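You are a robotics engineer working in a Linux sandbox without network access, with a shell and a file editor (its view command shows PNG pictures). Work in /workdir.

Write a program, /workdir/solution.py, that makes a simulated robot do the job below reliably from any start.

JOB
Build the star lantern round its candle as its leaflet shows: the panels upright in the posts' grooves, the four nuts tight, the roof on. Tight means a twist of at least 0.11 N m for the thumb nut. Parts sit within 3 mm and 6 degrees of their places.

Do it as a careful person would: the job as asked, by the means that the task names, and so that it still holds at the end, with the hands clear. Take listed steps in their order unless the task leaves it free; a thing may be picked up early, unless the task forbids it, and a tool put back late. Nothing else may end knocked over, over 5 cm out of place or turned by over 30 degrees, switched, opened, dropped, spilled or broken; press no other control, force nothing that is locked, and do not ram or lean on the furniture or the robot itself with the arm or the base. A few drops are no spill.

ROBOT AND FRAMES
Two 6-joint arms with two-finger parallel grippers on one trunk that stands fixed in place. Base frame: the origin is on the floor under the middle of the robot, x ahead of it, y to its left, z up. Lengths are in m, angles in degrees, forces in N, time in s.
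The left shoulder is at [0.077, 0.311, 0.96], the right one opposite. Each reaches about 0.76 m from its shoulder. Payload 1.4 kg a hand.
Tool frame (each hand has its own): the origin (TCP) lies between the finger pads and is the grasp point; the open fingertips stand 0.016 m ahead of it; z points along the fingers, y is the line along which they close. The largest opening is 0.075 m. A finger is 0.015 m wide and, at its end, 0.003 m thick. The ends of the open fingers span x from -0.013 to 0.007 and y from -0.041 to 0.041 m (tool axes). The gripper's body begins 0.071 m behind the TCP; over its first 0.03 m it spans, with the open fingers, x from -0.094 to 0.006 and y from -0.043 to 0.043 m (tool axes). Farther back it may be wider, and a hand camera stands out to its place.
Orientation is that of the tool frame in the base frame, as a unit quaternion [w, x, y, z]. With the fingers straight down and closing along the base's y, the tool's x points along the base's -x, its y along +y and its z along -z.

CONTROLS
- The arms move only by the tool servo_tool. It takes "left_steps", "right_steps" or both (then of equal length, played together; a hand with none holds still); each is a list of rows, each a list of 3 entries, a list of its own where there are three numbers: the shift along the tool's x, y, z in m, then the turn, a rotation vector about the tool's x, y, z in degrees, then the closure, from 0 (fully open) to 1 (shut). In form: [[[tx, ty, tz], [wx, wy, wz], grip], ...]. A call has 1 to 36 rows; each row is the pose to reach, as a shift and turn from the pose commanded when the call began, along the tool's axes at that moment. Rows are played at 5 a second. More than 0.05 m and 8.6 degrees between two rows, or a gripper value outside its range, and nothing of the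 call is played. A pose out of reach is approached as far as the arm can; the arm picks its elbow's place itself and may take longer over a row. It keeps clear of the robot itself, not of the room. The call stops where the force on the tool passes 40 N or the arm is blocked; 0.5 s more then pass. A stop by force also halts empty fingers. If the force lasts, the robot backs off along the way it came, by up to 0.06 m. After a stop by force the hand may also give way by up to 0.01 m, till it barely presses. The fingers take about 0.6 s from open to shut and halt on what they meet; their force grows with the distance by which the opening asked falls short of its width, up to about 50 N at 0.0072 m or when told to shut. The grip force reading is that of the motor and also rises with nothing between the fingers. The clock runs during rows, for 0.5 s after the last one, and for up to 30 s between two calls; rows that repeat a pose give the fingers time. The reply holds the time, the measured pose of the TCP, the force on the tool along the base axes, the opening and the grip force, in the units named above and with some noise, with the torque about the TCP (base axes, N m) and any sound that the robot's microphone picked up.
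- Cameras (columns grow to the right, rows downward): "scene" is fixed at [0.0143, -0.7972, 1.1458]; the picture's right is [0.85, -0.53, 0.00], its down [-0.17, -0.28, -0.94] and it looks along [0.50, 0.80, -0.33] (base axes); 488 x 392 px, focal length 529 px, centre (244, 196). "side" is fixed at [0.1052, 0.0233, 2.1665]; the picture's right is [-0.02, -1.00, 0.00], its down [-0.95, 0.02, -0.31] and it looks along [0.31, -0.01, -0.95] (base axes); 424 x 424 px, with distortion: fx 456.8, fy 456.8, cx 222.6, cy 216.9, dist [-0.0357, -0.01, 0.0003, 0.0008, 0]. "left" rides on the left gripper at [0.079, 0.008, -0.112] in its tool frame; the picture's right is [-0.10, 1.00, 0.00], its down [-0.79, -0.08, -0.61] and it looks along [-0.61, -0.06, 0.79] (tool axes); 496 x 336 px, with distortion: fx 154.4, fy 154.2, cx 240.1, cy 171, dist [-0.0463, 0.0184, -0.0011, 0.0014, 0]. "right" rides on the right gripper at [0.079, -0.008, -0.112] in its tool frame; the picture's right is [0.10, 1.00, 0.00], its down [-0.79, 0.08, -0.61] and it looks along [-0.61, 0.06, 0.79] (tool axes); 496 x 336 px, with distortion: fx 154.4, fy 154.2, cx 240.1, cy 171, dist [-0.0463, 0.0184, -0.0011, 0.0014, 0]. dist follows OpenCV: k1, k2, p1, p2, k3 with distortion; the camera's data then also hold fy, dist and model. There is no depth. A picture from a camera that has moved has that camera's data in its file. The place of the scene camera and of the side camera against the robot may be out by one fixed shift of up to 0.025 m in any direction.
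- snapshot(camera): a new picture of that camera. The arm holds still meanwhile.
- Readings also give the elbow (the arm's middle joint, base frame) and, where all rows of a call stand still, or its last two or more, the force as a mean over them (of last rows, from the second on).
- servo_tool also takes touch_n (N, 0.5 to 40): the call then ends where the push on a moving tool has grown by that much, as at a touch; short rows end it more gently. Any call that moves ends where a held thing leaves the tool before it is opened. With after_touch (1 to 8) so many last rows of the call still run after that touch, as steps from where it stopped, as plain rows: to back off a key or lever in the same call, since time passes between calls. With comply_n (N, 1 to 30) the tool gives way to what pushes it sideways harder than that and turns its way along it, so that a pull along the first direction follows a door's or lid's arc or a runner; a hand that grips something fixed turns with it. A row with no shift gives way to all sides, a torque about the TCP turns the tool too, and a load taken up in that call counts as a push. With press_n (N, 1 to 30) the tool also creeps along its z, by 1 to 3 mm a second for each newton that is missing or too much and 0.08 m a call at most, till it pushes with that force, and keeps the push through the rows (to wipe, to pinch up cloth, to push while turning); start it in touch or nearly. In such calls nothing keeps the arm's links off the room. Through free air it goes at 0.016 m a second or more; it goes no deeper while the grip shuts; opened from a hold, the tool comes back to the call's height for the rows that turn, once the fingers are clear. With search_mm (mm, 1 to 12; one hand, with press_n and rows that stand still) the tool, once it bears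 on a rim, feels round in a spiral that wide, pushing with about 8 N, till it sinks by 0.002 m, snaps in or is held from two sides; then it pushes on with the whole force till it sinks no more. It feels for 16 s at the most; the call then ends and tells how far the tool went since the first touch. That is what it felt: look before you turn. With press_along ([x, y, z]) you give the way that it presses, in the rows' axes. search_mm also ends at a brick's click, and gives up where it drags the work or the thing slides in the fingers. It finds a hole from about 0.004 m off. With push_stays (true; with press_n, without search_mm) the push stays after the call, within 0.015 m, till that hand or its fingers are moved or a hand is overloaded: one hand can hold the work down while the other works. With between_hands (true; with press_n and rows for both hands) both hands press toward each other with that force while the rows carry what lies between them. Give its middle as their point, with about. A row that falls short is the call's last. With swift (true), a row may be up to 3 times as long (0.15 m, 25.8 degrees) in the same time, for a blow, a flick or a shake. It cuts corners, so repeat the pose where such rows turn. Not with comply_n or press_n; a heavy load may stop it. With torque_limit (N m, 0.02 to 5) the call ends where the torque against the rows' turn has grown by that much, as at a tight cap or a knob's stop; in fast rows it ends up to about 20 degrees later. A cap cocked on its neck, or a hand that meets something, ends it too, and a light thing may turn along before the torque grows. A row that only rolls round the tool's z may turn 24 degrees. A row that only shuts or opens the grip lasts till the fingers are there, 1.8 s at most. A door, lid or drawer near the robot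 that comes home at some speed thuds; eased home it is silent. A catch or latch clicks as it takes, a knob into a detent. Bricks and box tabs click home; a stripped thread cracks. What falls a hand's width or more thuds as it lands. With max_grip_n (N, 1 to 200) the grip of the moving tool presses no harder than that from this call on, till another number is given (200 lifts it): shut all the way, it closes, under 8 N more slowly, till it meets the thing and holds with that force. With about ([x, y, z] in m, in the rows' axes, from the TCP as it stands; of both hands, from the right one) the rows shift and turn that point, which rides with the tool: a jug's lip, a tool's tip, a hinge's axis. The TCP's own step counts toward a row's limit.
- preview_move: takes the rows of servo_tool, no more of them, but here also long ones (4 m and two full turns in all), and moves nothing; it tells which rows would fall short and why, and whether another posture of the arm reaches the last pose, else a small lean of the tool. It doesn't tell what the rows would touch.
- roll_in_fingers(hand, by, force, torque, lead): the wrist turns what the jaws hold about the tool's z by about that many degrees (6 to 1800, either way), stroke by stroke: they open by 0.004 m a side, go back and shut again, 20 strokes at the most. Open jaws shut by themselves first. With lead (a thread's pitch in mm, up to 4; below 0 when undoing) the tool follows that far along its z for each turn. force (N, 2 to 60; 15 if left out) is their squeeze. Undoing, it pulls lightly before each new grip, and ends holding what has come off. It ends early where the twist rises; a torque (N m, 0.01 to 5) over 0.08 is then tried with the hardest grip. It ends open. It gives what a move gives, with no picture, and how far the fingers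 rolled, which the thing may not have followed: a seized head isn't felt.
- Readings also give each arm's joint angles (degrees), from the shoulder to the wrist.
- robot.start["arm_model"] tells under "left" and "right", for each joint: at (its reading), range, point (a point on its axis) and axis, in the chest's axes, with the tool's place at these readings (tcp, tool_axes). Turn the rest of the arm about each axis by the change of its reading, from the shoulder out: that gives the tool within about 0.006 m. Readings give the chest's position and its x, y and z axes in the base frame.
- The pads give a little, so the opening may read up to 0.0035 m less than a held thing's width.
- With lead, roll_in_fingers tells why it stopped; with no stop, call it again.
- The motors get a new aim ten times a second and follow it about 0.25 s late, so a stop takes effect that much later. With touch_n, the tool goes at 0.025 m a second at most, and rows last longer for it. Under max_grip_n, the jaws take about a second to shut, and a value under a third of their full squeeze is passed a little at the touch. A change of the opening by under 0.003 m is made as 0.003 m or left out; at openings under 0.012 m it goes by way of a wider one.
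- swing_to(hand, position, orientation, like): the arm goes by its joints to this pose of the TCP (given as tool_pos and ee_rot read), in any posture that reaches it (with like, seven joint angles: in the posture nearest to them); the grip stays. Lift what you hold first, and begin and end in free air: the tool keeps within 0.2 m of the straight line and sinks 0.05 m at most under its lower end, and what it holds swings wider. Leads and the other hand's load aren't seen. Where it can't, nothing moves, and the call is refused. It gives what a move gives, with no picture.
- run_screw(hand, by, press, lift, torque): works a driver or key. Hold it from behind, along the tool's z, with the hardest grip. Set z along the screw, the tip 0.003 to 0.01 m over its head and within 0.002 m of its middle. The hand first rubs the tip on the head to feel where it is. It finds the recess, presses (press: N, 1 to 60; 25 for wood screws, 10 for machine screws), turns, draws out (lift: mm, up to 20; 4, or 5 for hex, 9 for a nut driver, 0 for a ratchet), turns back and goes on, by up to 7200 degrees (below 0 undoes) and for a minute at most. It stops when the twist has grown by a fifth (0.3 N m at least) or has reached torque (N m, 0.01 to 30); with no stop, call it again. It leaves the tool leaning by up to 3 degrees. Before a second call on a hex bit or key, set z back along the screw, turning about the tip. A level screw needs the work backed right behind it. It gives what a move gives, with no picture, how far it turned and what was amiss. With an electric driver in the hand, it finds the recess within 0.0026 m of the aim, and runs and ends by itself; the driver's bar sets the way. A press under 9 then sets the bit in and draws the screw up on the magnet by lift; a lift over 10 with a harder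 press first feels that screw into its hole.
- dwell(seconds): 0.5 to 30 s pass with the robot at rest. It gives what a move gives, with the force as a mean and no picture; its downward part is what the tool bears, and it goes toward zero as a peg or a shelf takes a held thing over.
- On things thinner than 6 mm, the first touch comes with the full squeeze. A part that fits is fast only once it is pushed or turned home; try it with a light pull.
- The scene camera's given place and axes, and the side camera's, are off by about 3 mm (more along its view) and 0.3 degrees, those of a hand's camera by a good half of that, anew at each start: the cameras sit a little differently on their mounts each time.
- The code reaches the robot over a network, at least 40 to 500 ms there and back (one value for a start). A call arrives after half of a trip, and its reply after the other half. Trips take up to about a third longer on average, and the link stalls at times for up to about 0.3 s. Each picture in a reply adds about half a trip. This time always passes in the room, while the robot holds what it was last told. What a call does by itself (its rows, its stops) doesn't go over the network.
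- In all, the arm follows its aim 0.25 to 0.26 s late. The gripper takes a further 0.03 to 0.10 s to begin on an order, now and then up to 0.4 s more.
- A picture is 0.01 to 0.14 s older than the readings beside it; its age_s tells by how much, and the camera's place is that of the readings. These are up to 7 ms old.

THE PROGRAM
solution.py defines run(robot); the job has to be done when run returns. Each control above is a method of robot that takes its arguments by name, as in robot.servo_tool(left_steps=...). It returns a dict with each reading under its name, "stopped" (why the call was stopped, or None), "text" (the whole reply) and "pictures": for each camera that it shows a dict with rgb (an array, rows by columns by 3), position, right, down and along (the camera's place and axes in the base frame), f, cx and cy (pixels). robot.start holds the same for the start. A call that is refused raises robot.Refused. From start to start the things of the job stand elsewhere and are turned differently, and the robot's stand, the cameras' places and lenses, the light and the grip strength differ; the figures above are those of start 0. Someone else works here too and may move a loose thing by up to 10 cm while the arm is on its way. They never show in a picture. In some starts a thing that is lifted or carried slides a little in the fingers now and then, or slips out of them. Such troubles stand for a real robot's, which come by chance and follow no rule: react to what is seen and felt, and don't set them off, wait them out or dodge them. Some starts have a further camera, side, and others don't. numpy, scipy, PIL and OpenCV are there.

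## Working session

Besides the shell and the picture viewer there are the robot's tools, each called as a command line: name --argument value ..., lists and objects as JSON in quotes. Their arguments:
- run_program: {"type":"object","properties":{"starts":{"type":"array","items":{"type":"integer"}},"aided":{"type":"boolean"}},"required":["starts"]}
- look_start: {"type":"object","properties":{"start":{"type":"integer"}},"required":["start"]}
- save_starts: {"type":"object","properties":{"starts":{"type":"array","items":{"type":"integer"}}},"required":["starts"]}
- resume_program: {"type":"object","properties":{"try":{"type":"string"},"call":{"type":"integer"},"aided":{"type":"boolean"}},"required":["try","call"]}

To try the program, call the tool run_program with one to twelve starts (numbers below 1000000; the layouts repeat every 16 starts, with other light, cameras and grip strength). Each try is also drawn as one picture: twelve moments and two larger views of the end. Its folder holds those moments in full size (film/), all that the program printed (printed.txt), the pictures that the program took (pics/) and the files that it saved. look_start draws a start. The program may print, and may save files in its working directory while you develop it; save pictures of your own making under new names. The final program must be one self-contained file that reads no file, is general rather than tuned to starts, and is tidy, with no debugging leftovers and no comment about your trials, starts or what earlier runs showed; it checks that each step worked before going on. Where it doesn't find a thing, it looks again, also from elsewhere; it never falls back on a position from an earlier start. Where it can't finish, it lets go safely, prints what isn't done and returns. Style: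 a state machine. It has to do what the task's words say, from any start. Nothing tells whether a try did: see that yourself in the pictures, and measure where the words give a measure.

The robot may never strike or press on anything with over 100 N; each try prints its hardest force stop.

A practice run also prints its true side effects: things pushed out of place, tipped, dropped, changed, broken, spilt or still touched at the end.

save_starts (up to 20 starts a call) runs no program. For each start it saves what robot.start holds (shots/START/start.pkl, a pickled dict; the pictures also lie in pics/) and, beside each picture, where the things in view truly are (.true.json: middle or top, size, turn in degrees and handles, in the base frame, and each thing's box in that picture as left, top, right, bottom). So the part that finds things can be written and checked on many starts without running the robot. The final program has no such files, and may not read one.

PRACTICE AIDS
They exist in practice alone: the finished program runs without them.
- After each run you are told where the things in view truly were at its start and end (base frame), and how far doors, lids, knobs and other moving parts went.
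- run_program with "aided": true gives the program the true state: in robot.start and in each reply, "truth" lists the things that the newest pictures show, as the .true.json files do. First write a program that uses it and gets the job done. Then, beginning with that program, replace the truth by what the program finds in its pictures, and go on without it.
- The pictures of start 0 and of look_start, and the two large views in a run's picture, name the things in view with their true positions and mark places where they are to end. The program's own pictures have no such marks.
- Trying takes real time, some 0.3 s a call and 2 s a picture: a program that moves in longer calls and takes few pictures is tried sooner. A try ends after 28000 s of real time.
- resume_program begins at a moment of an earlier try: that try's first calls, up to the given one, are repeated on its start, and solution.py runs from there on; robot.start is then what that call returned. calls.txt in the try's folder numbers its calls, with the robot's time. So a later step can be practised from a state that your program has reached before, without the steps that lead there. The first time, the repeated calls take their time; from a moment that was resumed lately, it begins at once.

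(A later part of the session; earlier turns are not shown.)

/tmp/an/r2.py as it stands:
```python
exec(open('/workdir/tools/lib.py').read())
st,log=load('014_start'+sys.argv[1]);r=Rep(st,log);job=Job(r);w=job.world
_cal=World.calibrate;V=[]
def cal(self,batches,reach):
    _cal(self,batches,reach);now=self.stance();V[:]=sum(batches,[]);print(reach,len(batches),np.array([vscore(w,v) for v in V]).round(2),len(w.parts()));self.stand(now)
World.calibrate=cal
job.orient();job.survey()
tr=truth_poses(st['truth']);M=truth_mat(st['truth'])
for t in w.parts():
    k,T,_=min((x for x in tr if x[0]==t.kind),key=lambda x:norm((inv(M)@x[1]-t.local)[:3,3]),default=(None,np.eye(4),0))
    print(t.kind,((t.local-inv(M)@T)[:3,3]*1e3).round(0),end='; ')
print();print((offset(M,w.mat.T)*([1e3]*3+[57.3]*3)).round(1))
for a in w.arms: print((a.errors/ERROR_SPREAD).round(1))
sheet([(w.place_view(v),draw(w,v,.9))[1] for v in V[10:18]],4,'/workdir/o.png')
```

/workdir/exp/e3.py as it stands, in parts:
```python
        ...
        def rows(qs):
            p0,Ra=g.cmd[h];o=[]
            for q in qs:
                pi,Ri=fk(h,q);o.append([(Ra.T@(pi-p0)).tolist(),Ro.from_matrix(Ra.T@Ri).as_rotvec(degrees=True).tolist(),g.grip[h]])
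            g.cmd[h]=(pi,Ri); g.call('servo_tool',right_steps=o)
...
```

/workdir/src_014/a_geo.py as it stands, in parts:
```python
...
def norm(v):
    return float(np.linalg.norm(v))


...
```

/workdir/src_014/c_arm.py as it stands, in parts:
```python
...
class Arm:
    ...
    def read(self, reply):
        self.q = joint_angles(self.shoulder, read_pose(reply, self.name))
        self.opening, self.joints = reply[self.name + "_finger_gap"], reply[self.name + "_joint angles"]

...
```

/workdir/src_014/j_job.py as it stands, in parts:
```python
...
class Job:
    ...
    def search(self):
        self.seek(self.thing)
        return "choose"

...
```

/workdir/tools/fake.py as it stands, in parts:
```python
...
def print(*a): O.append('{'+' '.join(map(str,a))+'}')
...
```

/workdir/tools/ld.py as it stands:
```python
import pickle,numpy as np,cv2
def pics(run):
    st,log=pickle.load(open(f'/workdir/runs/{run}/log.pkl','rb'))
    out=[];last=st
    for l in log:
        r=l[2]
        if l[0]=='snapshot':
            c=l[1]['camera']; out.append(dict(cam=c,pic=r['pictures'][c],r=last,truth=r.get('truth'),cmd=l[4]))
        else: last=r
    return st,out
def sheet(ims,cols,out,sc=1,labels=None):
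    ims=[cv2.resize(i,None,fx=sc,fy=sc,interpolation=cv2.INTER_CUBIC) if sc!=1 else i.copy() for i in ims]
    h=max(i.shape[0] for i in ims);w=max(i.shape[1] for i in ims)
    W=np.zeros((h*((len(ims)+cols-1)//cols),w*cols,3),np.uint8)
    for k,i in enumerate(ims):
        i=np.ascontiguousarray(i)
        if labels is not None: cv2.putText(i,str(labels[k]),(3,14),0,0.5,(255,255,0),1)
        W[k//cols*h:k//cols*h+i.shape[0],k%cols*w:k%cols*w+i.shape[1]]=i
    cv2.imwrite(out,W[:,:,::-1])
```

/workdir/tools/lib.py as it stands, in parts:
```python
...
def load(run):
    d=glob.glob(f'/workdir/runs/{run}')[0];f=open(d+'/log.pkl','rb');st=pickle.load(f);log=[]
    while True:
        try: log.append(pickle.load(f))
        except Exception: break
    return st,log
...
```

```bash
cd /workdir; cat exp/r2.py; cat tools/seg.sh tools/sh.py; cp -r src /workdir/src_014; df -h /workdir | tail -1; ls /tmp/an
```

```text
_seats=seats;ALLOW={}
def seats(world,kind): return [g for g in _seats(world,kind) if g.seat in ALLOW.get(kind,range(4))]
def _say(job,tag):
    arm=job.move.arm;r=job.rig.robot.last;lag=offset(arm.aim,read_pose(r,arm.name))*_sc
    print(f'     {tag}#{job.rig.robot.n} stop={r["stopped"]} M{_f(r[arm.name+"_moment"],2)} F{_f(r[arm.name+"_contact_force"],0)} roll{np.degrees(arm.q[5]):.1f} lag{_f(lag)} gap{arm.opening*1e3:.1f} grip{r[arm.name+"_grip_force"]}')
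def _round(job):
    global merit
    f=merit;merit=lambda *a:(lambda m:(m[0],m[1]+.5,m[2]))(f(*a))
    try: return job.come_round_nut()
    finally: merit=f
def lab(job):
    rig,move=job.rig,job.move;arm=move.arm;R=rig.robot;mode=job.modes.pop(0) if job.modes else 'own';stops=0;H=[]
    for stroke in range(26 if mode!='rif' else 7):
        path,first,last=_round(job);H.append(job.height());print(f'  {mode} stroke {stroke} h={job.height()*1e3:.2f} range {np.degrees(first):.0f} {np.degrees(last):.0f}')
        if stops>=2 or (len(H)>9 and H[-9]-H[-1]<.4*MM) or H[-1]<-NUT_TRAVEL-4*MM: break
        if mode=='rif':
            rig.turn(arm,path,first,max(first,(first+last)/2-30*DEG),22*DEG)
            try: r=rig.note(R.roll_in_fingers(hand=arm.name,by=900,force=15,torque=0.16,lead=0.7));print('     TEXT',r['text'].replace('\n',' | ')[:900]);print('     keys',[k for k in r if k not in R.start]);stops+=bool(r['stopped'])
            except R.Refused as e: print('REFUSED',e);mode='own';continue
            arm.aim,arm.adrift=read_pose(r,arm.name),True;job.world.moved(arm);_say(job,'rif');rig.steady(arm);_say(job,'steady');rig.fingers(arm,move.parting)
        else:
            rig.grip(arm,12);_say(job,'grip')
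            try: rig.turn(arm,path,first,last,14*DEG,torque_limit=0.08)
            except Stopped: stops+=1;print('     TEXT',R.last['text'].replace('\n',' | ')[:500])
            _say(job,'turn');job.open_hand()
    if mode!='rif':
        path,first,last=_round(job);rig.grip(arm,200);_say(job,'hard');a=first
        try:
            if mode=='lim':
                for lim in (.12,.18):
                    try: rig.play(arm,[rig.posture(arm,path(a+k*2.5*DEG)) for k in range(1,37)],torque_limit=lim)
                    except Stopped: print('     TEXT',R.last['text'].replace('\n',' | ')[:500])
                    _say(job,f'lim{lim}');rig.note(R.dwell(seconds=1));_say(job,'dwell');rig.look(arm);job.open_hand();path,a,last=_round(job);rig.grip(arm,200);_say(job,'hard')
            else:
                for k in range(22):
                    rig.play(arm,[rig.posture(arm,path(a+min(i,3)*DEG)) for i in range(1,7)]);a+=3*DEG;_say(job,f'fine{k}')
                    if k%4==3: job.world.loosen(job.world.base,spread(3,3,0,0));rig.look(arm)
                    if abs(R.last[arm.name+'_moment'][2])>.6: break
        except Stopped as e: print('stopped',e)
        job.open_hand();_round(job)
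    job.thing.done=True
    return 'release'
Job.screw=lab
PLANS={44:('A',['own','rif']),40:('A',['rif','own']),34:('A',['own']),
       32:('B',['own','rif']),39:('B',['rif','lim']),43:('B',['lim','rif']),45:('B',['rif','own']),47:('B',['own','lim']),
       41:('C',[]),38:('C',[]),35:('C',[]),37:('C',[])}
def run(robot):
    robot,job,state=begin(robot);group,job.modes=PLANS[_START];n=len(job.modes);t0=_time.time();print(_START,group,job.modes)
    global STEPS
    if group=='A': STEPS=('nut','cup','candle','post','panel','frame','roof')
    if group=='B': ALLOW.update(post=(0,2),nut=(0,2))
    def until(j,s):
        w=j.world
        if s=='choose':
            def of(k): return [t for t in w.things if t.kind==k]
            def skip(k,keep):
                if sum(t.done and t.seat is not None for t in of(k))>=keep:
                    for t in of(k): t.done=True
            skip('nut',n)
            if group=='A': skip('frame',0);skip('roof',0);skip('panel',0);skip('post',1)
            else:
                if _START not in(35,): skip('cup',0)
                skip('candle',0)
                if group=='B': skip('post',2);skip('panel',0)
        return _time.time()-t0>5400 and s in('choose','recover')
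    drive(robot,job,state,until)
#!/bin/sh
# seg.sh run from to : compact log segment
awk -v a=$2 -v b=$3 '{ if (match($0,/#[0-9]+/)) n=substr($0,RSTART+1,RLENGTH-1)+0; if (n>=a && n<=b) print }' /workdir/runs/$1/out.txt | sed -E 's/ r=[0-9]+ cpu=[0-9]+//; s/-0\.0\b/0/g; s/\b0\.0\b/0/g; s/ z\[[^]]*\]//; s/\.0 tilt/ t/; s/T:[a-z]+/T/; s/^ +//; s/look#/L/; s/move#/M/; s/ gap[0-9.]+//' | cut -c1-${4:-170}
# sh.py run cols half scale calls... : pictures with overlays, cropped round the current thing (half=0: whole); n or n:x,y ; suffix r = raw
exec(open('/workdir/tools/lib.py').read())
def stream(f):
    f=open(f,'rb')
    while True:
        try: yield pickle.load(f)
        except Exception: return
def looks(run,want=None):
    d=f'/workdir/runs/{run}';n0=int(open(d+'/first.txt').read()) if os.path.exists(d+'/first.txt') else 0
    P={e[0]:e for e in stream(d+'/poses.pkl')}
    for n,e in enumerate(stream(d+'/log.pkl')):
        if n and e[0]=='snapshot' and (want is None or n+n0 in want):
            v=View(e[2]['pictures'][e[1]['camera']]);p=P.get(n+n0)
            if not p: yield n+n0,v,[],None,None;continue
            _,name,v.T,things,arms,state,cur,known=p;k=HANDS.index(name);v.name=name
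            v.screens=[(gripper_shape(round(o/MM)),F[6],1.5*MM) for F,o in arms]+[(CAMERA,arms[1-k][0][6],3*MM)]
            yield n+n0,v,things,(sum(known[:cur]) if cur is not None and known[cur] else None),state
def others(things,i): return [(SHAPES[k],T,.2*MM) for j,(k,T) in enumerate(things) if j and j!=i]+[(STANDS,things[0][1],0)]
if __name__=='__main__':
    run,cols,half,sc=sys.argv[1],int(sys.argv[2]),int(sys.argv[3]),float(sys.argv[4]);ims=[]
    A=[(int(a.split(':')[0].rstrip('r')),a) for a in sys.argv[5:]];L={e[0]:e for e in looks(run,{n for n,_ in A})}
    for n,a in A:
        _,v,things,cur,state=L[n];im=cv2.resize(v.rgb,None,fx=sc,fy=sc,interpolation=cv2.INTER_CUBIC if sc>1 else cv2.INTER_AREA)
        for i,(k,T) in enumerate(things if 'r' not in a else []):
            o=Outline(v,SHAPES[k],T,v.screens+others(things,i),1.5)
            if len(o):
                for uv,d,s in zip(o.uv,o.shift,o.strength):
                    cv2.circle(im,tuple(np.round(((uv+.5)*sc-.5)*16).astype(int)),9 if sc>1.5 else 4,(0,255,255) if abs(d)<.7 and s>.1 else (255,0,255),-1,cv2.LINE_AA,4)
        if half:
            c=np.array(list(map(int,a.split(':')[1].split(',')))) if ':' in a else v.project(apply(things[cur][1],SHAPES[things[cur][0]].centre*[1,1,.5]))[0] if cur is not None else v.size/2
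            h=int(half*sc);x,y=np.clip((c*sc).astype(int),h,np.array(im.shape[1::-1])-h);im=im[y-h:y+h,x-h:x+h]
        ims.append(im)
    sheet(ims,cols,'/workdir/o.png',labels=[a for _,a in A])
/dev/vda        252G  7.5G   74G  10% /
a1.py
a2.py
a3.py
a4.py
a5.py
c1.py
c1a.txt
c1b.txt
e1.py
jr.pkl
q1.pkl
q1.py
q2.pkl
q2.py
r1.py
r2.py
```

```bash
cd /workdir; grep -n "thread\|stroke\|stop=[^N]" runs/014_start40/out.txt | sed -E 's/ r=[0-9]+ cpu=[0-9]+//' | cut -c1-150 | tail -42; grep -h "hard#\|fine[0-9]" runs/014_start32/out.txt | cut -c1-150 | head -24
```

```text
45:#102 t=269 thread nut
50:  rif stroke 0 h=-2.33 range -114 114
51:     TEXT t: 320.7 | left_tool_pos: [0.3079, 0.0591, 0.8686] | left_ee_rot: [-0.017, 0.993, 0.111, -0.032] | left_contact_force: [0.7, 0.6, -0.2] |
52:     keys ['fingers rolled', 'strokes']
53:     rif#112 stop=the arm has no room for the strokes M[-0.01 0.07 0.03] F[1 1 -0] roll117.6 lag[0.0 0.0 0.0 0.0 0.0 0.0] gap17.5 grip11.6
56:  rif stroke 1 h=-2.65 range -114 114
57:     TEXT t: 380.3 | left_tool_pos: [0.3049, 0.0594, 0.8672] | left_ee_rot: [-0.015, 0.994, 0.108, -0.032] | left_contact_force: [-0.1, 1.3, 0.2] |
58:     keys ['fingers rolled', 'strokes']
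59:     rif#119 stop=the arm has no room for the strokes M[-0.05 0.03 0.00] F[-0 1 0] roll117.7 lag[0.0 0.0 0.0 0.0 0.0 0.0] gap16.8 grip12.7
62:  rif stroke 2 h=-3.00 range -114 114
98:#164 t=504 thread nut
103:  own stroke 0 h=-3.51 range -114 114
107:  own stroke 1 h=-3.66 range -114 114
110:     turn#181 stop=stopped in row 20 (right hand): the torque grew by the amount asked; the commanded pose is now the measured one M[0.02 0.07 -0.
112:  own stroke 2 h=-3.78 range -114 114
116:  own stroke 3 h=-4.40 range -114 114
120:  own stroke 4 h=-4.87 range -114 114
124:  own stroke 5 h=-5.18 range -114 114
128:  own stroke 6 h=-4.87 range -114 114
132:  own stroke 7 h=-4.65 range -114 114
136:  own stroke 8 h=-4.76 range -114 114
140:  own stroke 9 h=-4.91 range -114 114
143:     turn#235 stop=stopped in row 7 (right hand): the torque grew by the amount asked; the commanded pose is now the measured one M[0.06 -0.11 -0.
145:  own stroke 10 h=-4.95 range -114 114
     hard#316 stop=None M[-0.05 -0.07 -0.01] F[0 0 0] roll-110.1 lag[-0.1 0.1 -0.6 0.1 0.2 0.1] gap16.0 grip49.9
     fine0#317 stop=None M[0.02 -0.04 0.07] F[-2 -0 -0] roll-107.8 lag[0.4 0.4 -0.4 -0.0 -0.1 0.9] gap16.0 grip50.1
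     fine1#318 stop=None M[-0.10 -0.06 0.08] F[-2 0 0] roll-104.7 lag[1.8 0.6 -0.0 0.4 -0.6 0.8] gap15.8 grip50.6
     fine2#319 stop=None M[-0.06 -0.10 0.11] F[-0 -1 -1] roll-102.0 lag[4.0 1.8 -0.2 0.6 -1.2 1.2] gap15.8 grip50.3
     fine3#320 stop=None M[-0.02 -0.08 0.08] F[-2 -0 0] roll-98.8 lag[5.2 2.0 0.3 0.8 -1.2 1.2] gap15.8 grip50.1
     fine4#322 stop=None M[0.07 -0.03 0.12] F[-0 -0 -0] roll-95.6 lag[8.0 2.5 -0.3 0.7 -1.6 1.0] gap15.8 grip50.1
     fine5#323 stop=None M[0.02 -0.07 0.13] F[1 -1 -0] roll-92.9 lag[8.8 1.6 -0.1 0.5 -1.8 1.3] gap15.8 grip49.7
     fine6#324 stop=None M[0.03 -0.07 0.04] F[-0 1 0] roll-89.5 lag[7.5 1.6 -0.3 0.3 -1.8 0.9] gap15.8 grip50.0
     fine7#325 stop=None M[-0.02 -0.12 0.16] F[-2 0 -0] roll-86.6 lag[7.7 0.9 -0.2 0.3 -2.0 1.0] gap15.8 grip49.3
     fine8#327 stop=None M[0.02 -0.09 0.19] F[-3 1 0] roll-84.4 lag[6.7 1.3 -0.2 0.1 -2.1 1.6] gap15.8 grip50.4
     fine9#328 stop=None M[-0.04 -0.12 0.11] F[-2 0 1] roll-81.2 lag[9.8 1.2 0.0 0.2 -2.2 1.3] gap15.8 grip49.7
     fine10#329 stop=None M[-0.07 -0.10 0.12] F[0 1 0] roll-78.5 lag[10.7 1.3 -0.1 0.3 -2.3 1.6] gap15.8 grip50.0
     fine11#330 stop=None M[-0.02 -0.11 0.19] F[-1 1 0] roll-75.3 lag[9.3 1.8 -0.0 0.2 -2.2 1.4] gap15.8 grip50.0
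     fine12#332 stop=None M[0.09 -0.11 0.07] F[-1 1 0] roll-72.2 lag[9.0 1.9 -0.4 0.1 -2.2 1.1] gap15.7 grip50.2
     fine13#333 stop=None M[-0.09 -0.10 0.12] F[-1 1 0] roll-70.2 lag[10.3 2.0 -0.3 0.2 -2.5 2.0] gap15.7 grip49.5
     fine14#334 stop=None M[-0.03 -0.17 0.17] F[-2 1 0] roll-67.4 lag[12.2 1.4 -0.4 0.0 -2.6 2.0] gap15.7 grip49.6
     fine15#335 stop=None M[-0.03 -0.17 0.19] F[-0 1 -0] roll-64.3 lag[13.1 1.4 -0.1 -0.0 -2.9 1.8] gap15.7 grip50.6
     fine16#337 stop=None M[-0.05 -0.18 0.16] F[0 2 0] roll-61.8 lag[13.6 1.7 -0.3 -0.2 -3.0 2.2] gap15.7 grip49.7
     fine17#338 stop=None M[-0.03 -0.17 0.21] F[1 1 -0] roll-59.1 lag[15.1 1.9 -0.0 -0.2 -3.3 2.3] gap15.7 grip49.9
     fine18#339 stop=None M[-0.02 -0.17 0.20] F[-1 1 1] roll-56.0 lag[15.3 1.8 0.0 -0.3 -3.5 2.1] gap15.7 grip49.9
     fine19#340 stop=None M[-0.05 -0.16 0.18] F[1 1 0] roll-53.4 lag[15.9 1.2 0.2 -0.5 -3.5 2.2] gap15.7 grip50.1
     fine20#342 stop=None M[-0.13 -0.22 0.21] F[-1 1 -0] roll-50.8 lag[16.2 0.5 0.3 -0.5 -3.5 2.2] gap15.7 grip49.9
     fine21#343 stop=None M[-0.05 -0.14 0.23] F[2 2 0] roll-48.3 lag[17.0 0.0 0.5 -0.6 -3.8 2.4] gap15.7 grip49.9
```

```bash
cd /workdir; grep -n "does not come up" runs/014_*/out.txt | head; for r in runs/014_*; do echo $r $(grep -c "take base" $r/out.txt) $(grep "^end" $r/out.txt) $(grep "^#" $r/out.txt | tail -1 | cut -c1-40); done
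```

```text
runs/014_start47/out.txt:28:setback in take: the base does not come up
runs/014_start47/out.txt:43:setback in take: the base does not come up
runs/014_start32 1 end 485 None #483 t=1257 r=3573 cpu=96 finish roof
runs/014_start34 3 end 306 None #304 t=744 r=1952 cpu=74 finish cup
runs/014_start35 2 end 560 None #557 t=1293 r=3089 cpu=121 finish panel
runs/014_start37 1 end 559 None #557 t=1348 r=3197 cpu=115 finish roof
runs/014_start38 3 end 679 None #677 t=1397 r=3294 cpu=128 finish roof
runs/014_start39 1 end 608 None #606 t=1600 r=4061 cpu=125 finish roof
runs/014_start40 1 end 486 None #484 t=1239 r=3258 cpu=117 finish post
runs/014_start41 1 end 555 None #551 t=1164 r=3115 cpu=111 finish panel
runs/014_start43 1 end 727 None #726 t=1852 r=5162 cpu=143 finish roof
runs/014_start44 1 end 737 None #735 t=2038 r=3703 cpu=320 finish base
runs/014_start45 1 end 515 None #513 t=1204 r=3265 cpu=112 finish roof
runs/014_start47 3 end 912 None #910 t=2042 r=4782 cpu=159 finish roof
```

```bash
cd /workdir; sed -n 92,185p runs/014_start40/out.txt | grep -v "TEXT\|grip#" | sed -E 's/ r=[0-9]+ cpu=[0-9]+//; s/stop=stopped in row ([0-9]+)[^M]*/STOP\1 /; s/stop=None//; s/T:nut//; s/ tilt[0-9.]+//' | cut -c1-175 | head -56; tools/seg.sh 014_start47 40 110 150
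```

```text
   look#154 r goal[-1.3 1.0 5.6 -0.1 0.0 0.1] in[-1.0 -0.3 0.4 0.0 0.6 0.0] gap16.4 m[0.27 0.57] ?
   look#156 r goal[-1.2 0.5 6.6 -0.0 -0.2 -0.1] in[-0.9 -0.3 0.3 0.0 0.9 0.0] gap16.4 m[0.25 0.57] ?
   look#158 r goal[-1.1 0.1 5.5 -0.1 0.1 0.0] in[-0.8 -0.3 0.2 0.0 1.0 0.0] gap16.4 m[0.27 0.56] ?
   look#160 r goal[-1.3 0.3 5.8 -0.0 0.1 0.1] in[-0.7 -0.3 0.1 0.0 1.0 0.0] gap16.4 m[0.27 0.58] ?
   look#162 r goal[-1.1 0.3 6.1 0.1 0.0 0.2] in[-0.7 -0.3 0.0 0.0 1.1 0.0] gap16.4 m[0.28 0.58] ?
   look#164 r goal[-1.1 -0.1 6.2 0.1 0.2 0.1] in[-0.7 -0.3 -0.0 0.0 1.1 0.0] gap16.4 m[0.27 0.58] ?
#164 t=504 thread nut
   move#165 [1.0] [0.1 0.6 -1.6] aim[-0.1 0.5 0.9] F[0 -0 -0]
   look#166 r goal[-0.4 0.1 -1.1 -0.0 -0.1 0.2] in[-0.6 -0.3 -0.1 0.0 1.3 0.0] gap16.4 m[0.30 0.60] ? base[364.3 8.4] 89.5
#170 t=521 screw nut
   look#172 r goal[0.0 -0.1 -3.5 0.0 0.0 -0.0] m[0.19 0.55] ? base[362.0 7.2] 87.5
  own stroke 0 h=-3.51 range -114 114
     turn#175  M[0.01 -0.04 0.05] F[1 0 -0] roll105.4 lag[-3.0 -0.1 -1.1 -0.1 0.9 0.7] gap16.4 grip10.3
   look#179 r goal[0.0 -0.0 -3.7 -0.0 -0.0 0.0] m[0.18 0.55] ? base[360.5 4.6] 84.5
  own stroke 1 h=-3.66 range -114 114
     turn#181 STOP20 M[0.02 0.07 -0.10] F[-1 -2 0] roll63.8 lag[0.0 0.0 0.0 0.0 0.0 0.0] gap16.4 grip10.2
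   look#186 r goal[-0.1 -0.3 -3.8 0.0 -0.0 -0.0] m[0.19 0.55] ? base[358.1 1.8] 83.1
  own stroke 2 h=-3.78 range -114 114
     turn#189  M[-0.07 0.03 0.04] F[2 2 -0] roll105.3 lag[-2.2 0.6 -0.6 0.1 0.8 0.6] gap16.4 grip10.9
   look#193 r goal[0.0 -0.1 -4.4 0.0 -0.0 -0.0] m[0.22 0.58] ? base[357.7 -2.1] 78.7
  own stroke 3 h=-4.40 range -114 114
     turn#195  M[0.00 0.07 0.03] F[1 1 -1] roll105.5 lag[-3.5 -1.4 -1.6 -0.3 1.0 0.2] gap16.4 grip10.6
   look#199 r goal[0.0 -0.3 -4.9 0.0 -0.0 -0.0] m[0.26 0.55] ? base[353.7 -4.9] 79.1
  own stroke 4 h=-4.87 range -114 114
     turn#202  M[0.08 0.08 0.03] F[1 -0 0] roll105.1 lag[-3.5 -0.2 -1.0 0.0 1.0 0.6] gap16.4 grip10.2
   look#206 r goal[-0.0 -0.3 -5.2 0.1 -0.0 -0.0] m[0.23 0.55] ? base[348.0 -7.8] 80.8
  own stroke 5 h=-5.18 range -114 114
     turn#209  M[0.02 0.02 0.06] F[1 1 -0] roll105.1 lag[-2.6 1.7 0.7 0.7 0.7 0.5] gap16.4 grip10.4
   look#213 r goal[-0.1 -0.5 -4.9 0.1 -0.1 -0.0] m[0.15 0.52] ? base[345.7 -9.3] 80.7
  own stroke 6 h=-4.87 range -114 114
     turn#215  M[0.00 0.00 0.06] F[0 -1 -0] roll105.1 lag[-2.5 -0.4 -1.8 -0.0 0.7 0.5] gap16.4 grip10.0
   look#219 r goal[-0.0 -0.0 -4.7 0.0 -0.0 -0.0] m[0.20 0.53] ? base[341.3 -12.4] 82.6
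  own stroke 7 h=-4.65 range -114 114
     turn#222  M[0.09 0.03 0.05] F[2 0 -1] roll105.0 lag[-2.9 0.5 -0.6 -0.0 1.2 0.4] gap16.4 grip10.6
   look#226 r goal[0.0 0.0 -4.8 -0.0 0.0 0.0] m[0.21 0.55] ? base[339.9 -14.2] 84.8
  own stroke 8 h=-4.76 range -114 114
     turn#229  M[0.08 0.01 0.08] F[0 2 0] roll104.6 lag[-1.0 4.2 -0.3 1.1 0.5 0.7] gap17.1 grip14.2
   look#233 r goal[-0.0 -0.1 -4.9 0.1 0.0 -0.0] m[0.28 0.56] ? base[339.5 -14.1] 84.3
  own stroke 9 h=-4.91 range -114 114
     turn#235 STOP7 M[0.06 -0.11 -0.04] F[-0 2 1] roll-74.7 lag[0.0 0.0 0.0 0.0 0.0 0.0] gap16.4 grip8.8
   look#240 r goal[-0.0 0.0 -5.0 0.0 0.0 -0.0] m[0.26 0.57] ? base[338.5 -15.0] 83.7
  own stroke 10 h=-4.95 range -114 114
   look#242 r goal[-0.0 -0.0 -5.1 0.0 0.0 0.0] m[0.29 0.59] ? base[338.4 -15.0] 83.7
     hard#243  M[-0.14 0.02 -0.03] F[1 2 -0] roll-108.7 lag[-0.3 0.7 -0.8 -0.1 0.2 0.1] gap16.8 grip51.1
     fine0#244  M[-0.07 0.03 0.07] F[-0 -2 -1] roll-106.3 lag[-0.1 -0.1 -0.9 0.0 0.3 0.6] gap16.8 grip50.8
     fine1#245  M[-0.02 0.09 0.14] F[-1 -1 -1] roll-103.7 lag[-1.3 0.0 -1.1 0.3 0.0 1.3] gap16.8 grip50.9
     fine2#246  M[-0.06 0.01 0.14] F[0 -1 0] roll-100.5 lag[-1.3 0.1 -1.1 0.3 0.1 1.1] gap16.8 grip50.8
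     fine3#247  M[0.02 0.01 0.18] F[-1 -2 0] roll-97.3 lag[-1.3 0.8 -0.5 0.1 0.3 1.0] gap16.8 grip50.7
   look#248 r goal[0.0 0.0 -5.2 -0.0 0.0 0.0] m[0.26 0.53] ? base[338.8 -17.6] 80.2
     fine4#249  M[0.00 -0.05 0.18] F[-1 -1 -1] roll-94.5 lag[-1.5 0.5 -0.5 0.2 0.4 1.2] gap16.8 grip51.1
     fine5#250  M[0.03 -0.04 0.29] F[-2 -2 1] roll-92.5 lag[-2.0 0.9 -0.5 0.2 0.8 2.2] gap16.8 grip50.9
     fine6#251  M[-0.04 -0.01 0.34] F[-2 -1 -0] roll-89.5 lag[-4.4 2.1 -0.2 0.3 0.7 2.7] gap16.8 grip51.1
     fine7#252  M[0.03 -0.03 0.35] F[-3 -2 0] roll-86.2 lag[-4.9 2.2 -0.1 0.4 1.0 2.2] gap16.8 grip50.8
   look#253 r goal[0.1 0.0 -5.1 -0.0 0.1 0.0] m[0.21 0.51] ? base[336.9 -18.9] 75.9
     fine8#254  M[0.05 -0.03 0.33] F[-2 0 1] roll-83.6 lag[-5.1 2.3 0.1 0.5 1.2 2.5] gap16.8 grip50.9
     fine9#255  M[0.06 -0.03 0.29] F[-3 1 1] roll-80.1 lag[-5.4 2.1 0.0 0.7 1.1 2.0] gap16.8 grip51.0
L42 l m[0.49 0.88] T[523 196 769] yaw-92 t0
#42 t=117 plan candle
#42 t=117 take candle left seat=None at[525 211 776] tilt0 yaw3 tool 0/0 slant0 open46 stop0
L46 l grasp[0.9 -1.1 -48.4 -0.2 -0.2 -0.1] m[0.48 0.67] T[523 196 769] yaw-92 t0
L48 l grasp[-0.2 -0.1 -1.7 0 -0.1 0.1] m[0.14 0.11] T[523 196 769] yaw-92 t0
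L50 l grasp[0.1 0 -1.2 0.1 -0.1 0.1] m[0.14 0.12] T[523 196 769] yaw-92 t0
L54 l goal[135.8 -115.7 9.7 -0.7 0.2 2.8] in[-0.1 0.2 1.3 -0.1 -0.7 0] m[0.16 0.17] T[522 196 779] yaw-92 t0
#54 t=146 carry candle
#55 t=152 put candle
L56 l goal[1.9 -2.5 17.2 0 -0.2 -0.1] in[0.1 0.1 1.5 -0.1 -0.4 0] m[0.36 0.44] T[392 314 787] yaw-98 t0
#57 t=157 release candle
L62 lr goal[0.1 0 0.1 0.2 -0.4 0] m[0.49 0.66] T[391 316 769] yaw-98 t0
#62 t=161 choose candle
#62 t=161 inspect base
L64 r m[0.46 0.89] T[503 -72 807] yaw-92 t0
L66 r m[0.53 0.89] T[503 -72 807] yaw-92 t0
#66 t=171 plan base
#66 t=171 take base left seat=None at[515 -58 807] tilt0 yaw88 tool 20/20 slant0 open16 stop0
L70 l grasp[-0.8 1.2 -47.0 0.3 -0.1 0.1] m[0.35 0.86] T[503 -72 807] yaw-92 t0
L72 l grasp[-0.1 -1.6 -1.9 0.1 -0.2 0.2] m[0.37 0.88] T[503 -72 807] yaw-92 t0
L74 l grasp[0.3 -1.3 -0.8 0 0 0.1] m[0.39 0.88] T[503 -72 807] yaw-92 t0
setback in take: the base does not come up
#80 t=206 recover base
#83 t=211 choose base
#83 t=211 search base
L86 r
L88 r
L90 r
#90 t=231 choose base
#90 t=231 inspect base
L92 r m[0.39 0.85] T[502 -72 807] yaw-91 t0
L94 r m[0.44 0.84] T[502 -72 807] yaw-91 t0
#94 t=243 plan base
#94 t=243 take base left seat=None at[513 -58 807] tilt0 yaw89 tool 20/20 slant0 open16 stop0
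L98 l grasp[2.2 2.1 -46.9 0.2 0.2 -0.2] m[0.35 0.84] T[502 -72 807] yaw-91 t0
L100 l grasp[1.0 -0.7 0.6 0.2 -0.1 0] m[0.39 0.90] T[502 -72 807] yaw-91 t0
setback in take: the base does not come up
#106 t=274 recover base
#109 t=278 choose base
#109 t=278 search base
```

```bash
cd /workdir; export OMP_NUM_THREADS=1 OPENBLAS_NUM_THREADS=1; cat > /tmp/an/b1.py <<'E'
exec(open('/workdir/tools/lib.py').read())
import re
for s in (47,34,38,35,44,40):
    st,log=load(f'014_start{s}');txt=open(f'/workdir/runs/014_start{s}/out.txt').read()
    for m in re.finditer(r'#(\d+) .* take base (\w+) .*tool (\S+)',txt):
        n=int(m[1]);h=m[2];print(s,n,h,m[3],end=': ')
        k=next(i for i in range(n,n+30) if 'max_grip_n' in log[i][1])
        z0=log[k][2][h+'_tool_pos'][2]
        for i in range(k+1,k+6):
            nm,a,r=log[i]
            if nm=='servo_tool': print(f"{(r[h+'_tool_pos'][2]-z0)*1e3:.1f}/F{r[h+'_contact_force'][2]:.0f}",end=' ')
            else:
                b=[t for t in r['truth'] if t['name']=='lantern base'];print('snap',[(t['tilt'],t['foot_top_z']) for t in b],end=' ');break
        print()
E
python /tmp/an/b1.py; grep -h "take base" runs/014_start3[48]/out.txt runs/014_start35/out.txt runs/014_start47/out.txt | cut -c1-140
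```

```text
47 66 left 20/20: 6.1/F-3 4.1/F-2 6.7/F-3 8.5/F-2 1.5/F-3 
47 94 left 20/20: 5.1/F-2 4.6/F-1 7.0/F-3 7.5/F-2 4.1/F-2 
47 120 left 10/10: 6.6/F-3 5.1/F-1 6.6/F-3 9.5/F-2 snap [(1, [0.756, 0.874])] 
34 47 left 10/10: 8.3/F-4 5.2/F-2 8.3/F-2 11.8/F-1 snap [(0, [0.759, 0.876])] 
34 70 right 0/0: 5.1/F-3 3.5/F-3 10.5/F-3 snap [(1, [0.758, 0.876])] 
34 233 left 0/0: 5.6/F-3 4.8/F-3 7.6/F-4 12.0/F-3 snap [(1, [0.759, 0.877])] 
38 62 left 10/10: 4.6/F-3 5.4/F0 6.0/F-3 10.0/F-3 snap [(1, [0.756, 0.875])] 
38 89 left 0/0: 7.1/F-3 5.7/F-2 11.1/F-2 snap [(1, [0.757, 0.876])] 
38 111 left 0/0: 6.8/F-3 5.6/F-3 10.3/F-2 snap [(1, [0.756, 0.875])] 
35 65 left 0/0: 8.6/F-4 4.9/F-1 4.9/F-4 13.4/F-3 snap [(1, [0.761, 0.878])] 
35 88 right 0/0: 7.9/F-3 5.6/F-3 8.4/F-3 9.6/F-3 snap [(0, [0.757, 0.874])] 
44 41 right 0/0: 4.5/F-3 4.5/F-0 9.3/F-2 snap [(1, [0.754, 0.874])] 
40 64 right 0/0: 6.0/F-3 5.3/F-1 7.7/F-1 10.2/F-3 snap [(1, [0.757, 0.875])] 
#47 t=135 r=334 cpu=41 take base left seat=None at[511 20 811] tilt0 yaw90 tool 10/10 slant0 open16 stop0
#70 t=186 r=411 cpu=44 take base right seat=None at[366 13 809] tilt0 yaw90 tool 0/0 slant0 open16 stop0
#233 t=602 r=1581 cpu=59 take base left seat=None at[397 91 808] tilt0 yaw-3 tool 0/0 slant0 open16 stop0
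#62 t=153 r=382 cpu=44 take base left seat=None at[572 44 803] tilt0 yaw11 tool 10/10 slant0 open16 stop0
#89 t=212 r=493 cpu=47 take base left seat=None at[411 133 805] tilt0 yaw0 tool 0/0 slant0 open16 stop0
#111 t=253 r=559 cpu=50 take base left seat=None at[409 124 804] tilt0 yaw-0 tool 0/0 slant0 open16 stop0
#65 t=189 r=431 cpu=49 take base left seat=None at[510 18 808] tilt0 yaw72 tool 0/0 slant0 open16 stop0
#88 t=248 r=523 cpu=52 take base right seat=None at[361 50 808] tilt0 yaw-0 tool 0/0 slant0 open16 stop0
#66 t=171 r=389 cpu=47 take base left seat=None at[515 -58 807] tilt0 yaw88 tool 20/20 slant0 open16 stop0
#94 t=243 r=491 cpu=50 take base left seat=None at[513 -58 807] tilt0 yaw89 tool 20/20 slant0 open16 stop0
#120 t=310 r=587 cpu=53 take base left seat=None at[511 -56 807] tilt0 yaw89 tool 10/10 slant0 open16 stop0
```

```bash
cd /workdir; for r in runs/014_*; do echo $r; grep -B1 "^setback" $r/out.txt | grep -v "^--" | awk '/^setback/{print "   " n " " $0; next}{if (match($0,/#[0-9]+/)) n=substr($0,RSTART,RLENGTH)}' | cut -c1-90 | sed 's/setback in //' | tr '\n' ';' | sed 's/   */ /g' | cut -c1-700; echo; done
```

```text
runs/014_start32
 #432 inspect: the roof is not where it was;

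runs/014_start34
 #290 align: the cup does not come to rest over its seat; #292 carry: there is no free way; #294 carry: there is no free way; #295 carry: there is no free way; #296 carry: there is no free way; #297 carry: there is no free way; #298 carry: there is no free way; #299 carry: there is no free way; #300 carry: there is no free way; #301 carry: there is no free way;

runs/014_start35
 #474 insert: the panel does not go in; #510 insert: the panel does not go in; #546 insert: the panel does not go in; #548 carry: out of reach; #549 carry: out of reach; #550 carry: out of reach; #551 carry: out of reach; #552 carry: out of reach; #553 carry: out of reach; #554 carry: out of reach;

runs/014_start37

runs/014_start38
 #148 take: stopped in row 2 (left hand): the held thing left the tool; the c; #238 insert: the post does not go in; #540 take: the panel is not in the fingers;

runs/014_start39
 #158 insert: the post does not go in;

runs/014_start40
 #131 plan: no way to move the base; #135 plan: no way to move the base; #445 insert: the post does not go in;

runs/014_start41
 #185 insert: the post does not go in; #255 insert: the post does not go in; #279 align: the post does not come to rest over its seat; #312 insert: the post does not go in; #359 align: the post does not come to rest over its seat; #392 insert: the post does not go in; #439 take: the panel is not where it was; #485 insert: the panel does not go in; #522 insert: the panel does not go in; #525 align: the right arm fell short; #528 align: the right arm fell short; #531 align: the right arm fell short; #534 align: the right arm fell short; #538 align: the right arm fell short; #542 align: the right arm fell short; #546 align: the right arm fell short; #548 let_go: the left arm fell short;

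runs/014_start43
 #354 take: the nut is not in the fingers; #369 plan: no way to move the nut; #374 inspect: the nut is not where it was; #396 take: the nut is not in the fingers; #500 insert: the roof does not go in; #520 insert: the roof does not go in; #540 insert: the roof does not go in; #556 inspect: the roof is not where it was; #595 insert: the roof does not go in; #625 insert: the roof does not go in; #674 insert: the roof does not go in; #695 insert: the roof does not go in; #715 insert: the roof does not go in;

runs/014_start44
 #92 thread: there is no room to start the nut; #113 thread: there is no room to start the nut; #129 thread: there is no room to start the nut; #290 inspect: the base is not where it was; #347 search: a base is nowhere to be seen; #403 search: a base is nowhere to be seen; #459 search: a base is nowhere to be seen; #514 search: a base is nowhere to be seen; #569 search: a base is nowhere to be seen; #624 search: a base is nowhere to be seen; #679 search: a base is nowhere to be seen; #735 search: a base is nowhere to be seen;

runs/014_start45
 #456 insert: the roof does not go in; #476 insert: the roof does not go in; #501 insert: the roof does not go in; #503 carry: there is no free way; #505 carry: there is no free way; #506 carry: there is no free way; #507 carry: there is no free way; #508 carry: there is no free way; #509 carry: there is no free way; #510 carry: there is no free way;

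runs/014_start47
 #74 take: the base does not come up; #100 take: the base does not come up; #273 take: the nut is not where it was; #287 take: the nut is not where it was; #647 insert: the roof does not go in; #672 align: the roof does not come to rest over its seat; #708 insert: the roof does not go in; #754 align: the roof does not come to rest over its seat; #779 align: the roof does not come to rest over its seat; #804 align: the roof does not come to rest over its seat; #850 align: the roof does not come to rest over its seat; #875 align: the roof does not come to rest over its seat; #900 align: the roof does not come to rest over its seat;
```

```bash
cd /workdir; tools/seg.sh 014_start34 262 296 130; tools/seg.sh 014_start38 140 152 170;  tools/seg.sh 014_start41 521 529 150; tools/seg.sh 014_start45 496 505 150
```

```text
L265 l goal[-40.2 178.0 -3.3 0.2 0.1 -30.7] in[-0.1 0.2 1.3 -0.1 -0.2 0] m[0.33 0.69] T[325 250 769] yaw-20 t0
#265 t=678 carry cup
#266 t=683 align cup
L269 lr goal[-2.5 -0.9 110.7 -0.4 0.7 0] in[0.7 0.3 -0.4 -0.1 0.4 0] m[0.40 0.74] T[365 71 882] yaw10 t0
L272 lr goal[0.1 -1.5 26.6 -0.2 0.2 0] in[0.9 0.3 -0.6 -0.2 0.3 0] m[0.33 0.52] T[367 71 798] yaw10 t0
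L275 lr goal[0.2 -1.1 8.1 -0.1 -0.1 -0.1] in[0.9 0.3 -0.6 -0.2 0.2 0] m[0.22 0.42] T[367 71 779] yaw10 t0
L278 lr goal[9.0 3.5 13.5 0.1 -1.5 0.8] in[-4.0 0.4 -1.8 -0.1 20.5 0] m[0.03 0.35] T[371 72 780] yaw12 t18
L281 lr goal[12.0 2.2 18.3 -0.2 -2.3 1.3] in[1.3 0.4 -7.2 -0.1 30.2 0.1] m[0.06 0.13] T[380 74 784] yaw13 t24
L284 lr goal[13.5 2.0 23.7 -0.5 -3.3 1.3] in[3.1 0.3 -8.5 -0.1 37.9 0.1] m[0.12 0.14] T[383 75 791] yaw13 t30
L287 lr goal[14.7 2.2 22.6 -0.7 -3.4 1.5] in[3.1 0.3 -8.6 -0.1 38.0 0.1] m[0.09 0.13] T[384 75 790] yaw14 t30
L290 lr goal[14.6 3.1 22.5 -0.4 -3.7 1.8] in[3.1 0.3 -8.6 -0.1 38.0 0] m[0.09 0.12] T[384 76 790] yaw14 t29
setback in align: the cup does not come to rest over its seat
#290 t=722 recover cup
L292 l goal[4.1 5.3 95.1 -0.6 0.9 0.3] in[1.4 0.3 -10.0 -0.1 40.0 0] m[0.05 0.26] T[375 77 859] yaw13 t26
#292 t=728 carry cup
setback in carry: there is no free way
#293 t=732 recover cup
L294 l goal[60.0 -166.2 94.0 -0.7 1.5 31.4] in[0.1 0 0.3 0 0.6 0] m[0.25 0.81] T[375 77 859] yaw13 t26
#294 t=732 carry cup
setback in carry: there is no free way
#294 t=732 recover cup
L295 l goal[59.9 -166.2 94.0 -0.8 1.8 31.4] in[0.1 0 0.2 0 0.9 0] m[0.25 0.81] T[375 77 859] yaw13 t26
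#295 t=732 carry cup
setback in carry: there is no free way
#295 t=732 recover cup
L296 l goal[59.7 -166.3 94.0 -0.9 1.9 31.4] in[0.3 0 0.1 0 1.1 0] m[0.26 0.81] T[375 77 859] yaw13 t26
#296 t=732 carry cup
setback in carry: there is no free way
#296 t=732 recover cup
L141 l m[0.46 0.70] T[515 210 791] yaw-90 t0
L143 l m[0.05 0.60] T[515 210 791] yaw-90 t0
#143 t=323 plan post
#143 t=323 take post left seat=3 at[504 219 788] tilt0 yaw-57 tool 0/0 slant0 open32 stop0
L146 l grasp[1.3 1.0 -46.6 -0.4 -0.1 -0.8] m[0.20 0.72] T[515 210 791] yaw-90 t0
L148 l grasp[0.3 -0.2 0.4 0.2 0.1 -0.2] m[0.14 0.82] T[516 210 792] yaw-90 t1
setback in take: stopped in row 2 (left hand): the held thing left the tool; the commanded pose is now the measured one
#149 t=340 recover post
#152 t=344 choose post
#152 t=344 search post
L522 lr goal[1.8 -0.1 81.2 -0.4 -0.5 0.4] in[-1.8 -0.1 0.1 0.2 -1.0 0.2] m[0.35 0.54] T[370 116 888] yaw-92 t1
setback in insert: the panel does not go in
#522 t=1127 recover panel
L524 l goal[1.3 0.1 105.4 -0.4 -0.1 0.3] in[-1.5 -0.2 0.5 0.3 -1.3 0.3] m[0.29 0.23] T[370 116 913] yaw-92 t0
#524 t=1130 carry panel
#525 t=1136 align panel
setback in align: the right arm fell short
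#526 t=1139 recover panel
L527 l goal[3.2 -0.1 27.8 -0.5 -0.7 -0.3] in[-1.9 -0.3 0.3 0.3 -1.6 0.3] m[0.15 0.19] T[518 264 821] yaw-91 t3
#527 t=1139 carry panel
#528 t=1141 align panel
setback in align: the right arm fell short
M496 [] [0.4 1.1 9.9] aim[0.6 1.2 -1.2] F[2 1 0]
M497 [2.2] [1.8 4.6 8.2] aim[1.2 3.8 9.0] F[0 0 3]
M498 [] [-1.2 -0.3 11.0] aim[-1.2 -0.2 -0.1] F[-1 -2 -2]
M499 [1.6] [1.9 3.8 8.0] aim[1.3 3.2 8.8] F[0 1 2]
L501 rl goal[1.0 3.9 7.9 0.8 -0.6 0.3] in[2.1 0 -0.9 0 4.0 0.4] m[0.35 0.92] T[342 82 879] yaw155 t2
setback in insert: the roof does not go in
#501 t=1188 recover roof
L503 r goal[0.2 -0.3 27.0 -2.1 1.7 2.0] in[4.4 -0.2 -2.5 0.3 7.2 0.5] m[0.60 0.92] T[341 81 897] yaw155 t3
#503 t=1191 carry roof
setback in carry: there is no free way
#504 t=1195 recover roof
L505 r goal[-1.2 451.9 126.2 -0.7 2.8 73.2] in[4.4 -0.1 -2.6 0.3 7.2 0.5] m[0.58 0.92] T[341 81 897] yaw155 t3
#505 t=1195 carry roof
setback in carry: there is no free way
#505 t=1195 recover roof
```

```bash
cd /workdir; export OMP_NUM_THREADS=1 OPENBLAS_NUM_THREADS=1; python tools/sh.py 014_start34 3 70 2.6 271r 274r 277r 272r 275r 278r; cat > /tmp/an/b2.py <<'E'
exec(open('/workdir/tools/lib.py').read())
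st,log=load('014_start34')
for i in range(268,282):
    nm,a,r=log[i]
    if nm=='servo_tool':
        h='left' if 'left_steps' in a else 'right';rows=a[h+'_steps'];print(i+1,h,len(rows),np.round(np.array(rows[-1][0])*1e3,1),np.round(rows[-1][1],1),np.array(r[h+'_tool_pos'])*1e3,r[h+'_contact_force'],r[h+'_finger_gap'],r.get('sound'))
    else: print(i+1,[(t['name'][:8],t['centre'],t['tilt'],t['yaw']) for t in r['truth'] if t['name'] in('lantern base','candle cup')])
E
python /tmp/an/b2.py
```

```text
269 [('lantern ', [0.367, 0.072, 0.807], 0, -180.0), ('candle c', [0.365, 0.071, 0.882], 0, 10.0)]
270 left 14 [23.8 -1.2 82. ] [ 0.2 -0.6  0.1] [364.   71.3 812.6] [-0.3, 0.2, 0.4] 0.0386 None
271 [('lantern ', [0.367, 0.072, 0.807], 0, -180.0), ('candle c', [0.367, 0.071, 0.798], 0, 10.0)]
272 [('lantern ', [0.367, 0.072, 0.807], 0, -180.0), ('candle c', [0.367, 0.071, 0.798], 0, 10.0)]
273 left 15 [ 4.6 -0.  15.1] [ 0.   0.1 -0. ] [364.2  72.6 794.3] [-1.9, 1.3, -1.0] 0.0386 None
274 [('lantern ', [0.367, 0.072, 0.807], 0, -180.0), ('candle c', [0.367, 0.071, 0.779], 0, 10.0)]
275 [('lantern ', [0.367, 0.072, 0.807], 0, -180.0), ('candle c', [0.367, 0.071, 0.779], 0, 10.0)]
276 left 18 [11.6  0.3  4.1] [ -0.5 -20.1   0.1] [363.4  70.1 791.6] [3.0, -0.8, -0.2] 0.0386 None
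277 [('lantern ', [0.365, 0.069, 0.811], 3, 179.0), ('candle c', [0.371, 0.072, 0.78], 18, 12.0)]
278 [('lantern ', [0.365, 0.069, 0.811], 3, 179.0), ('candle c', [0.371, 0.072, 0.78], 18, 12.0)]
279 left 15 [-0.3  0.7  6.1] [-0.3 -9.3  0.2] [371.1  71.3 793.5] [2.6, -0.6, 3.1] 0.0382 None
280 [('lantern ', [0.365, 0.067, 0.813], 5, 177.0), ('candle c', [0.38, 0.074, 0.784], 24, 13.0)]
281 [('lantern ', [0.365, 0.067, 0.813], 5, 177.0), ('candle c', [0.38, 0.074, 0.784], 24, 13.0)]
282 left 15 [3.2 1.4 1.5] [-0.4 -6.9  0.4] [372.5  71.3 797.5] [1.8, 3.6, 5.2] 0.0382 None
```

View /workdir/o.png

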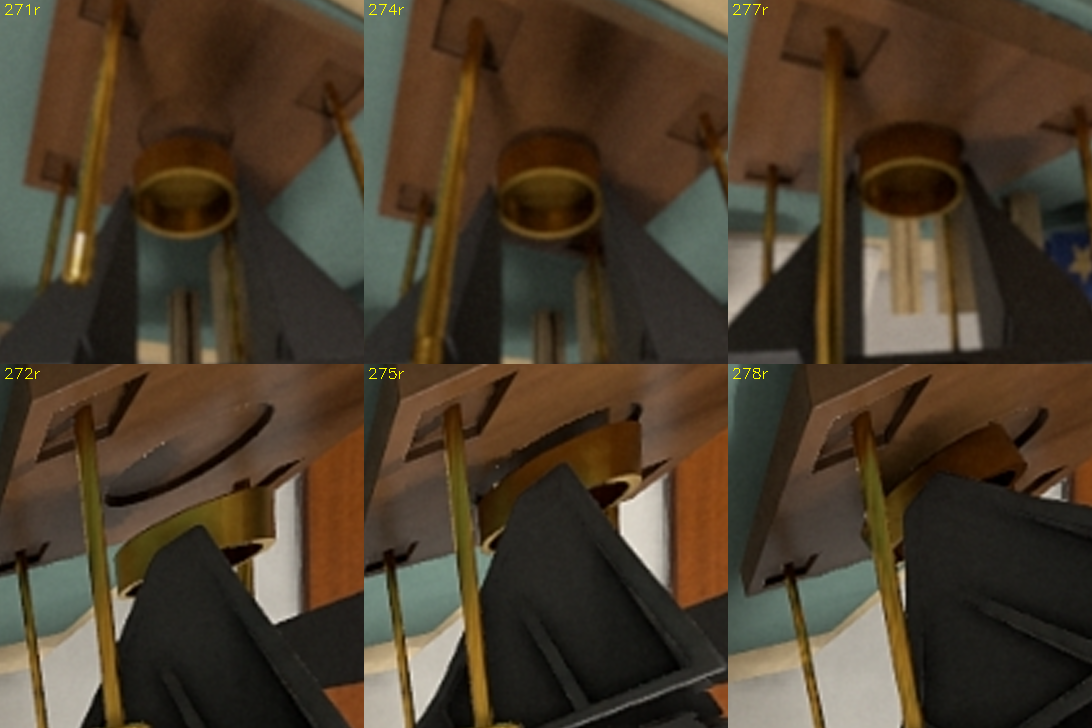

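```bash
cd /workdir; export OMP_NUM_THREADS=1 OPENBLAS_NUM_THREADS=1; cat > /tmp/an/s1.py <<'E'
import re,glob,numpy as np
for d in sorted(glob.glob('/workdir/runs/014_*')):
    prev=None;kind=''
    for l in open(d+'/out.txt'):
        m=re.match(r'#\d+ t=\S+ r=\S+ cpu=\S+ (\w+) (\w*)',l)
        if m:
            st=m[1];kind=m[2]
            if st in('take','choose'): prev=None
        m=re.search(r'look#(\d+) (\w+) goal\[(.*?)\] in\[(.*?)\].*? m\[(.*?)\](.*)',l)
        if m:
            v=np.array(m[4].split(),float)
            if prev is not None and (np.linalg.norm((v-prev[1])[:3])>2.5 or np.linalg.norm((v-prev[1])[3:])>3.5): print(d[-2:],kind,st,prev[0],m[1],(v-prev[1]).round(0),prev[2],'->',m[5],re.findall(r'tilt\S+',prev[3]+m[6]))
            prev=(m[1],v,m[5],m[6])
E
python /tmp/an/s1.py
```

```text
34 cup align 275 278 [-5.  0. -1.  0. 20.  0.] 0.22 0.42 -> 0.03 0.35 ['tilt0', 'tilt18']
34 cup align 278 281 [ 5.  0. -5.  0. 10.  0.] 0.03 0.35 -> 0.06 0.13 ['tilt18', 'tilt24']
34 cup align 281 284 [ 2. -0. -1.  0.  8.  0.] 0.06 0.13 -> 0.12 0.14 ['tilt24', 'tilt30']
34 cup recover 292 294 [ -1.  -0.  10.   0. -39.  -0.] 0.05 0.26 -> 0.25 0.81 ['tilt26', 'tilt26']
37 roof insert 548 552 [ 1. -0. -4. -0.  0. -1.] 0.28 0.92 -> 0.40 0.93 ['tilt3', 'tilt0']
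38 post insert 179 188 [ 3.  0. -1.  0.  2.  0.] 0.50 0.74 -> 0.30 0.65 ['tilt0', 'tilt0']
38 post insert 348 358 [-2.  0.  1.  0. -1.  0.] 0.49 0.77 -> 0.40 0.73 ['tilt0', 'tilt0']
38 panel align 426 431 [-2.  0.  0.  0. -2. -0.] 0.38 0.70 -> 0.46 0.53 ['tilt2', 'tilt2']
38 panel align 575 580 [-1.  0.  3.  0. -1.  0.] 0.36 0.74 -> 0.52 0.77 ['tilt6', 'tilt1']
38 panel insert 595 600 [-2. -0.  1.  0. -2.  0.] 0.47 0.77 -> 0.38 0.73 ['tilt0', 'tilt0']
43 roof align 577 581 [ 4. -0.  0.  0.  5. -0.] 0.63 0.90 -> 0.47 0.92 ['tilt0', 'tilt5']
43 roof align 597 602 [-5.  0.  2. -0. -8.  1.] 0.45 0.94 -> 0.53 0.93 ['tilt0', 'tilt1']
43 roof align 653 657 [ 4. -0.  1.  0.  5. -0.] 0.62 0.89 -> 0.52 0.92 ['tilt0', 'tilt5']
43 roof align 676 681 [-5. -0.  2. -0. -7.  1.] 0.50 0.94 -> 0.58 0.93 ['tilt1', 'tilt1']
44 nut align 80 82 [ -9.   0.   6.   0. -11.   0.] 0.18 0.69 -> 0.25 0.81 []
44 nut align 94 98 [10. -0. -9.  0. 10.  0.] 0.35 0.82 -> 0.18 0.46 []
45 roof insert 450 456 [ 2.  0. -1.  0.  4.  1.] 0.30 0.91 -> 0.33 0.91 ['tilt2', 'tilt2']
45 roof recover 456 458 [ 3. -0. -2.  0.  3.  1.] 0.33 0.91 -> 0.56 0.92 ['tilt2', 'tilt3']
45 roof align 458 462 [-5. -0.  4. -0. -7. -1.] 0.56 0.92 -> 0.58 0.93 ['tilt3', 'tilt1']
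45 roof insert 470 476 [ 2. -0. -1.  0.  4.  1.] 0.32 0.92 -> 0.32 0.93 ['tilt2', 'tilt2']
45 roof recover 476 478 [ 2. -0. -2.  0.  3.  0.] 0.32 0.93 -> 0.61 0.93 ['tilt2', 'tilt3']
45 roof align 478 481 [-5.  0.  2. -1. -6. -1.] 0.61 0.93 -> 0.62 0.94 ['tilt3', 'tilt1']
45 roof insert 495 501 [ 2.  0. -1. -0.  4.  0.] 0.33 0.92 -> 0.35 0.92 ['tilt2', 'tilt2']
45 roof recover 501 503 [ 2. -0. -2.  0.  3.  0.] 0.35 0.92 -> 0.60 0.92 ['tilt2', 'tilt3']
47 post insert 200 209 [ 0.  0.  8. -0. -1. -0.] 0.40 0.76 -> 0.54 0.74 ['tilt0', 'tilt0']
```

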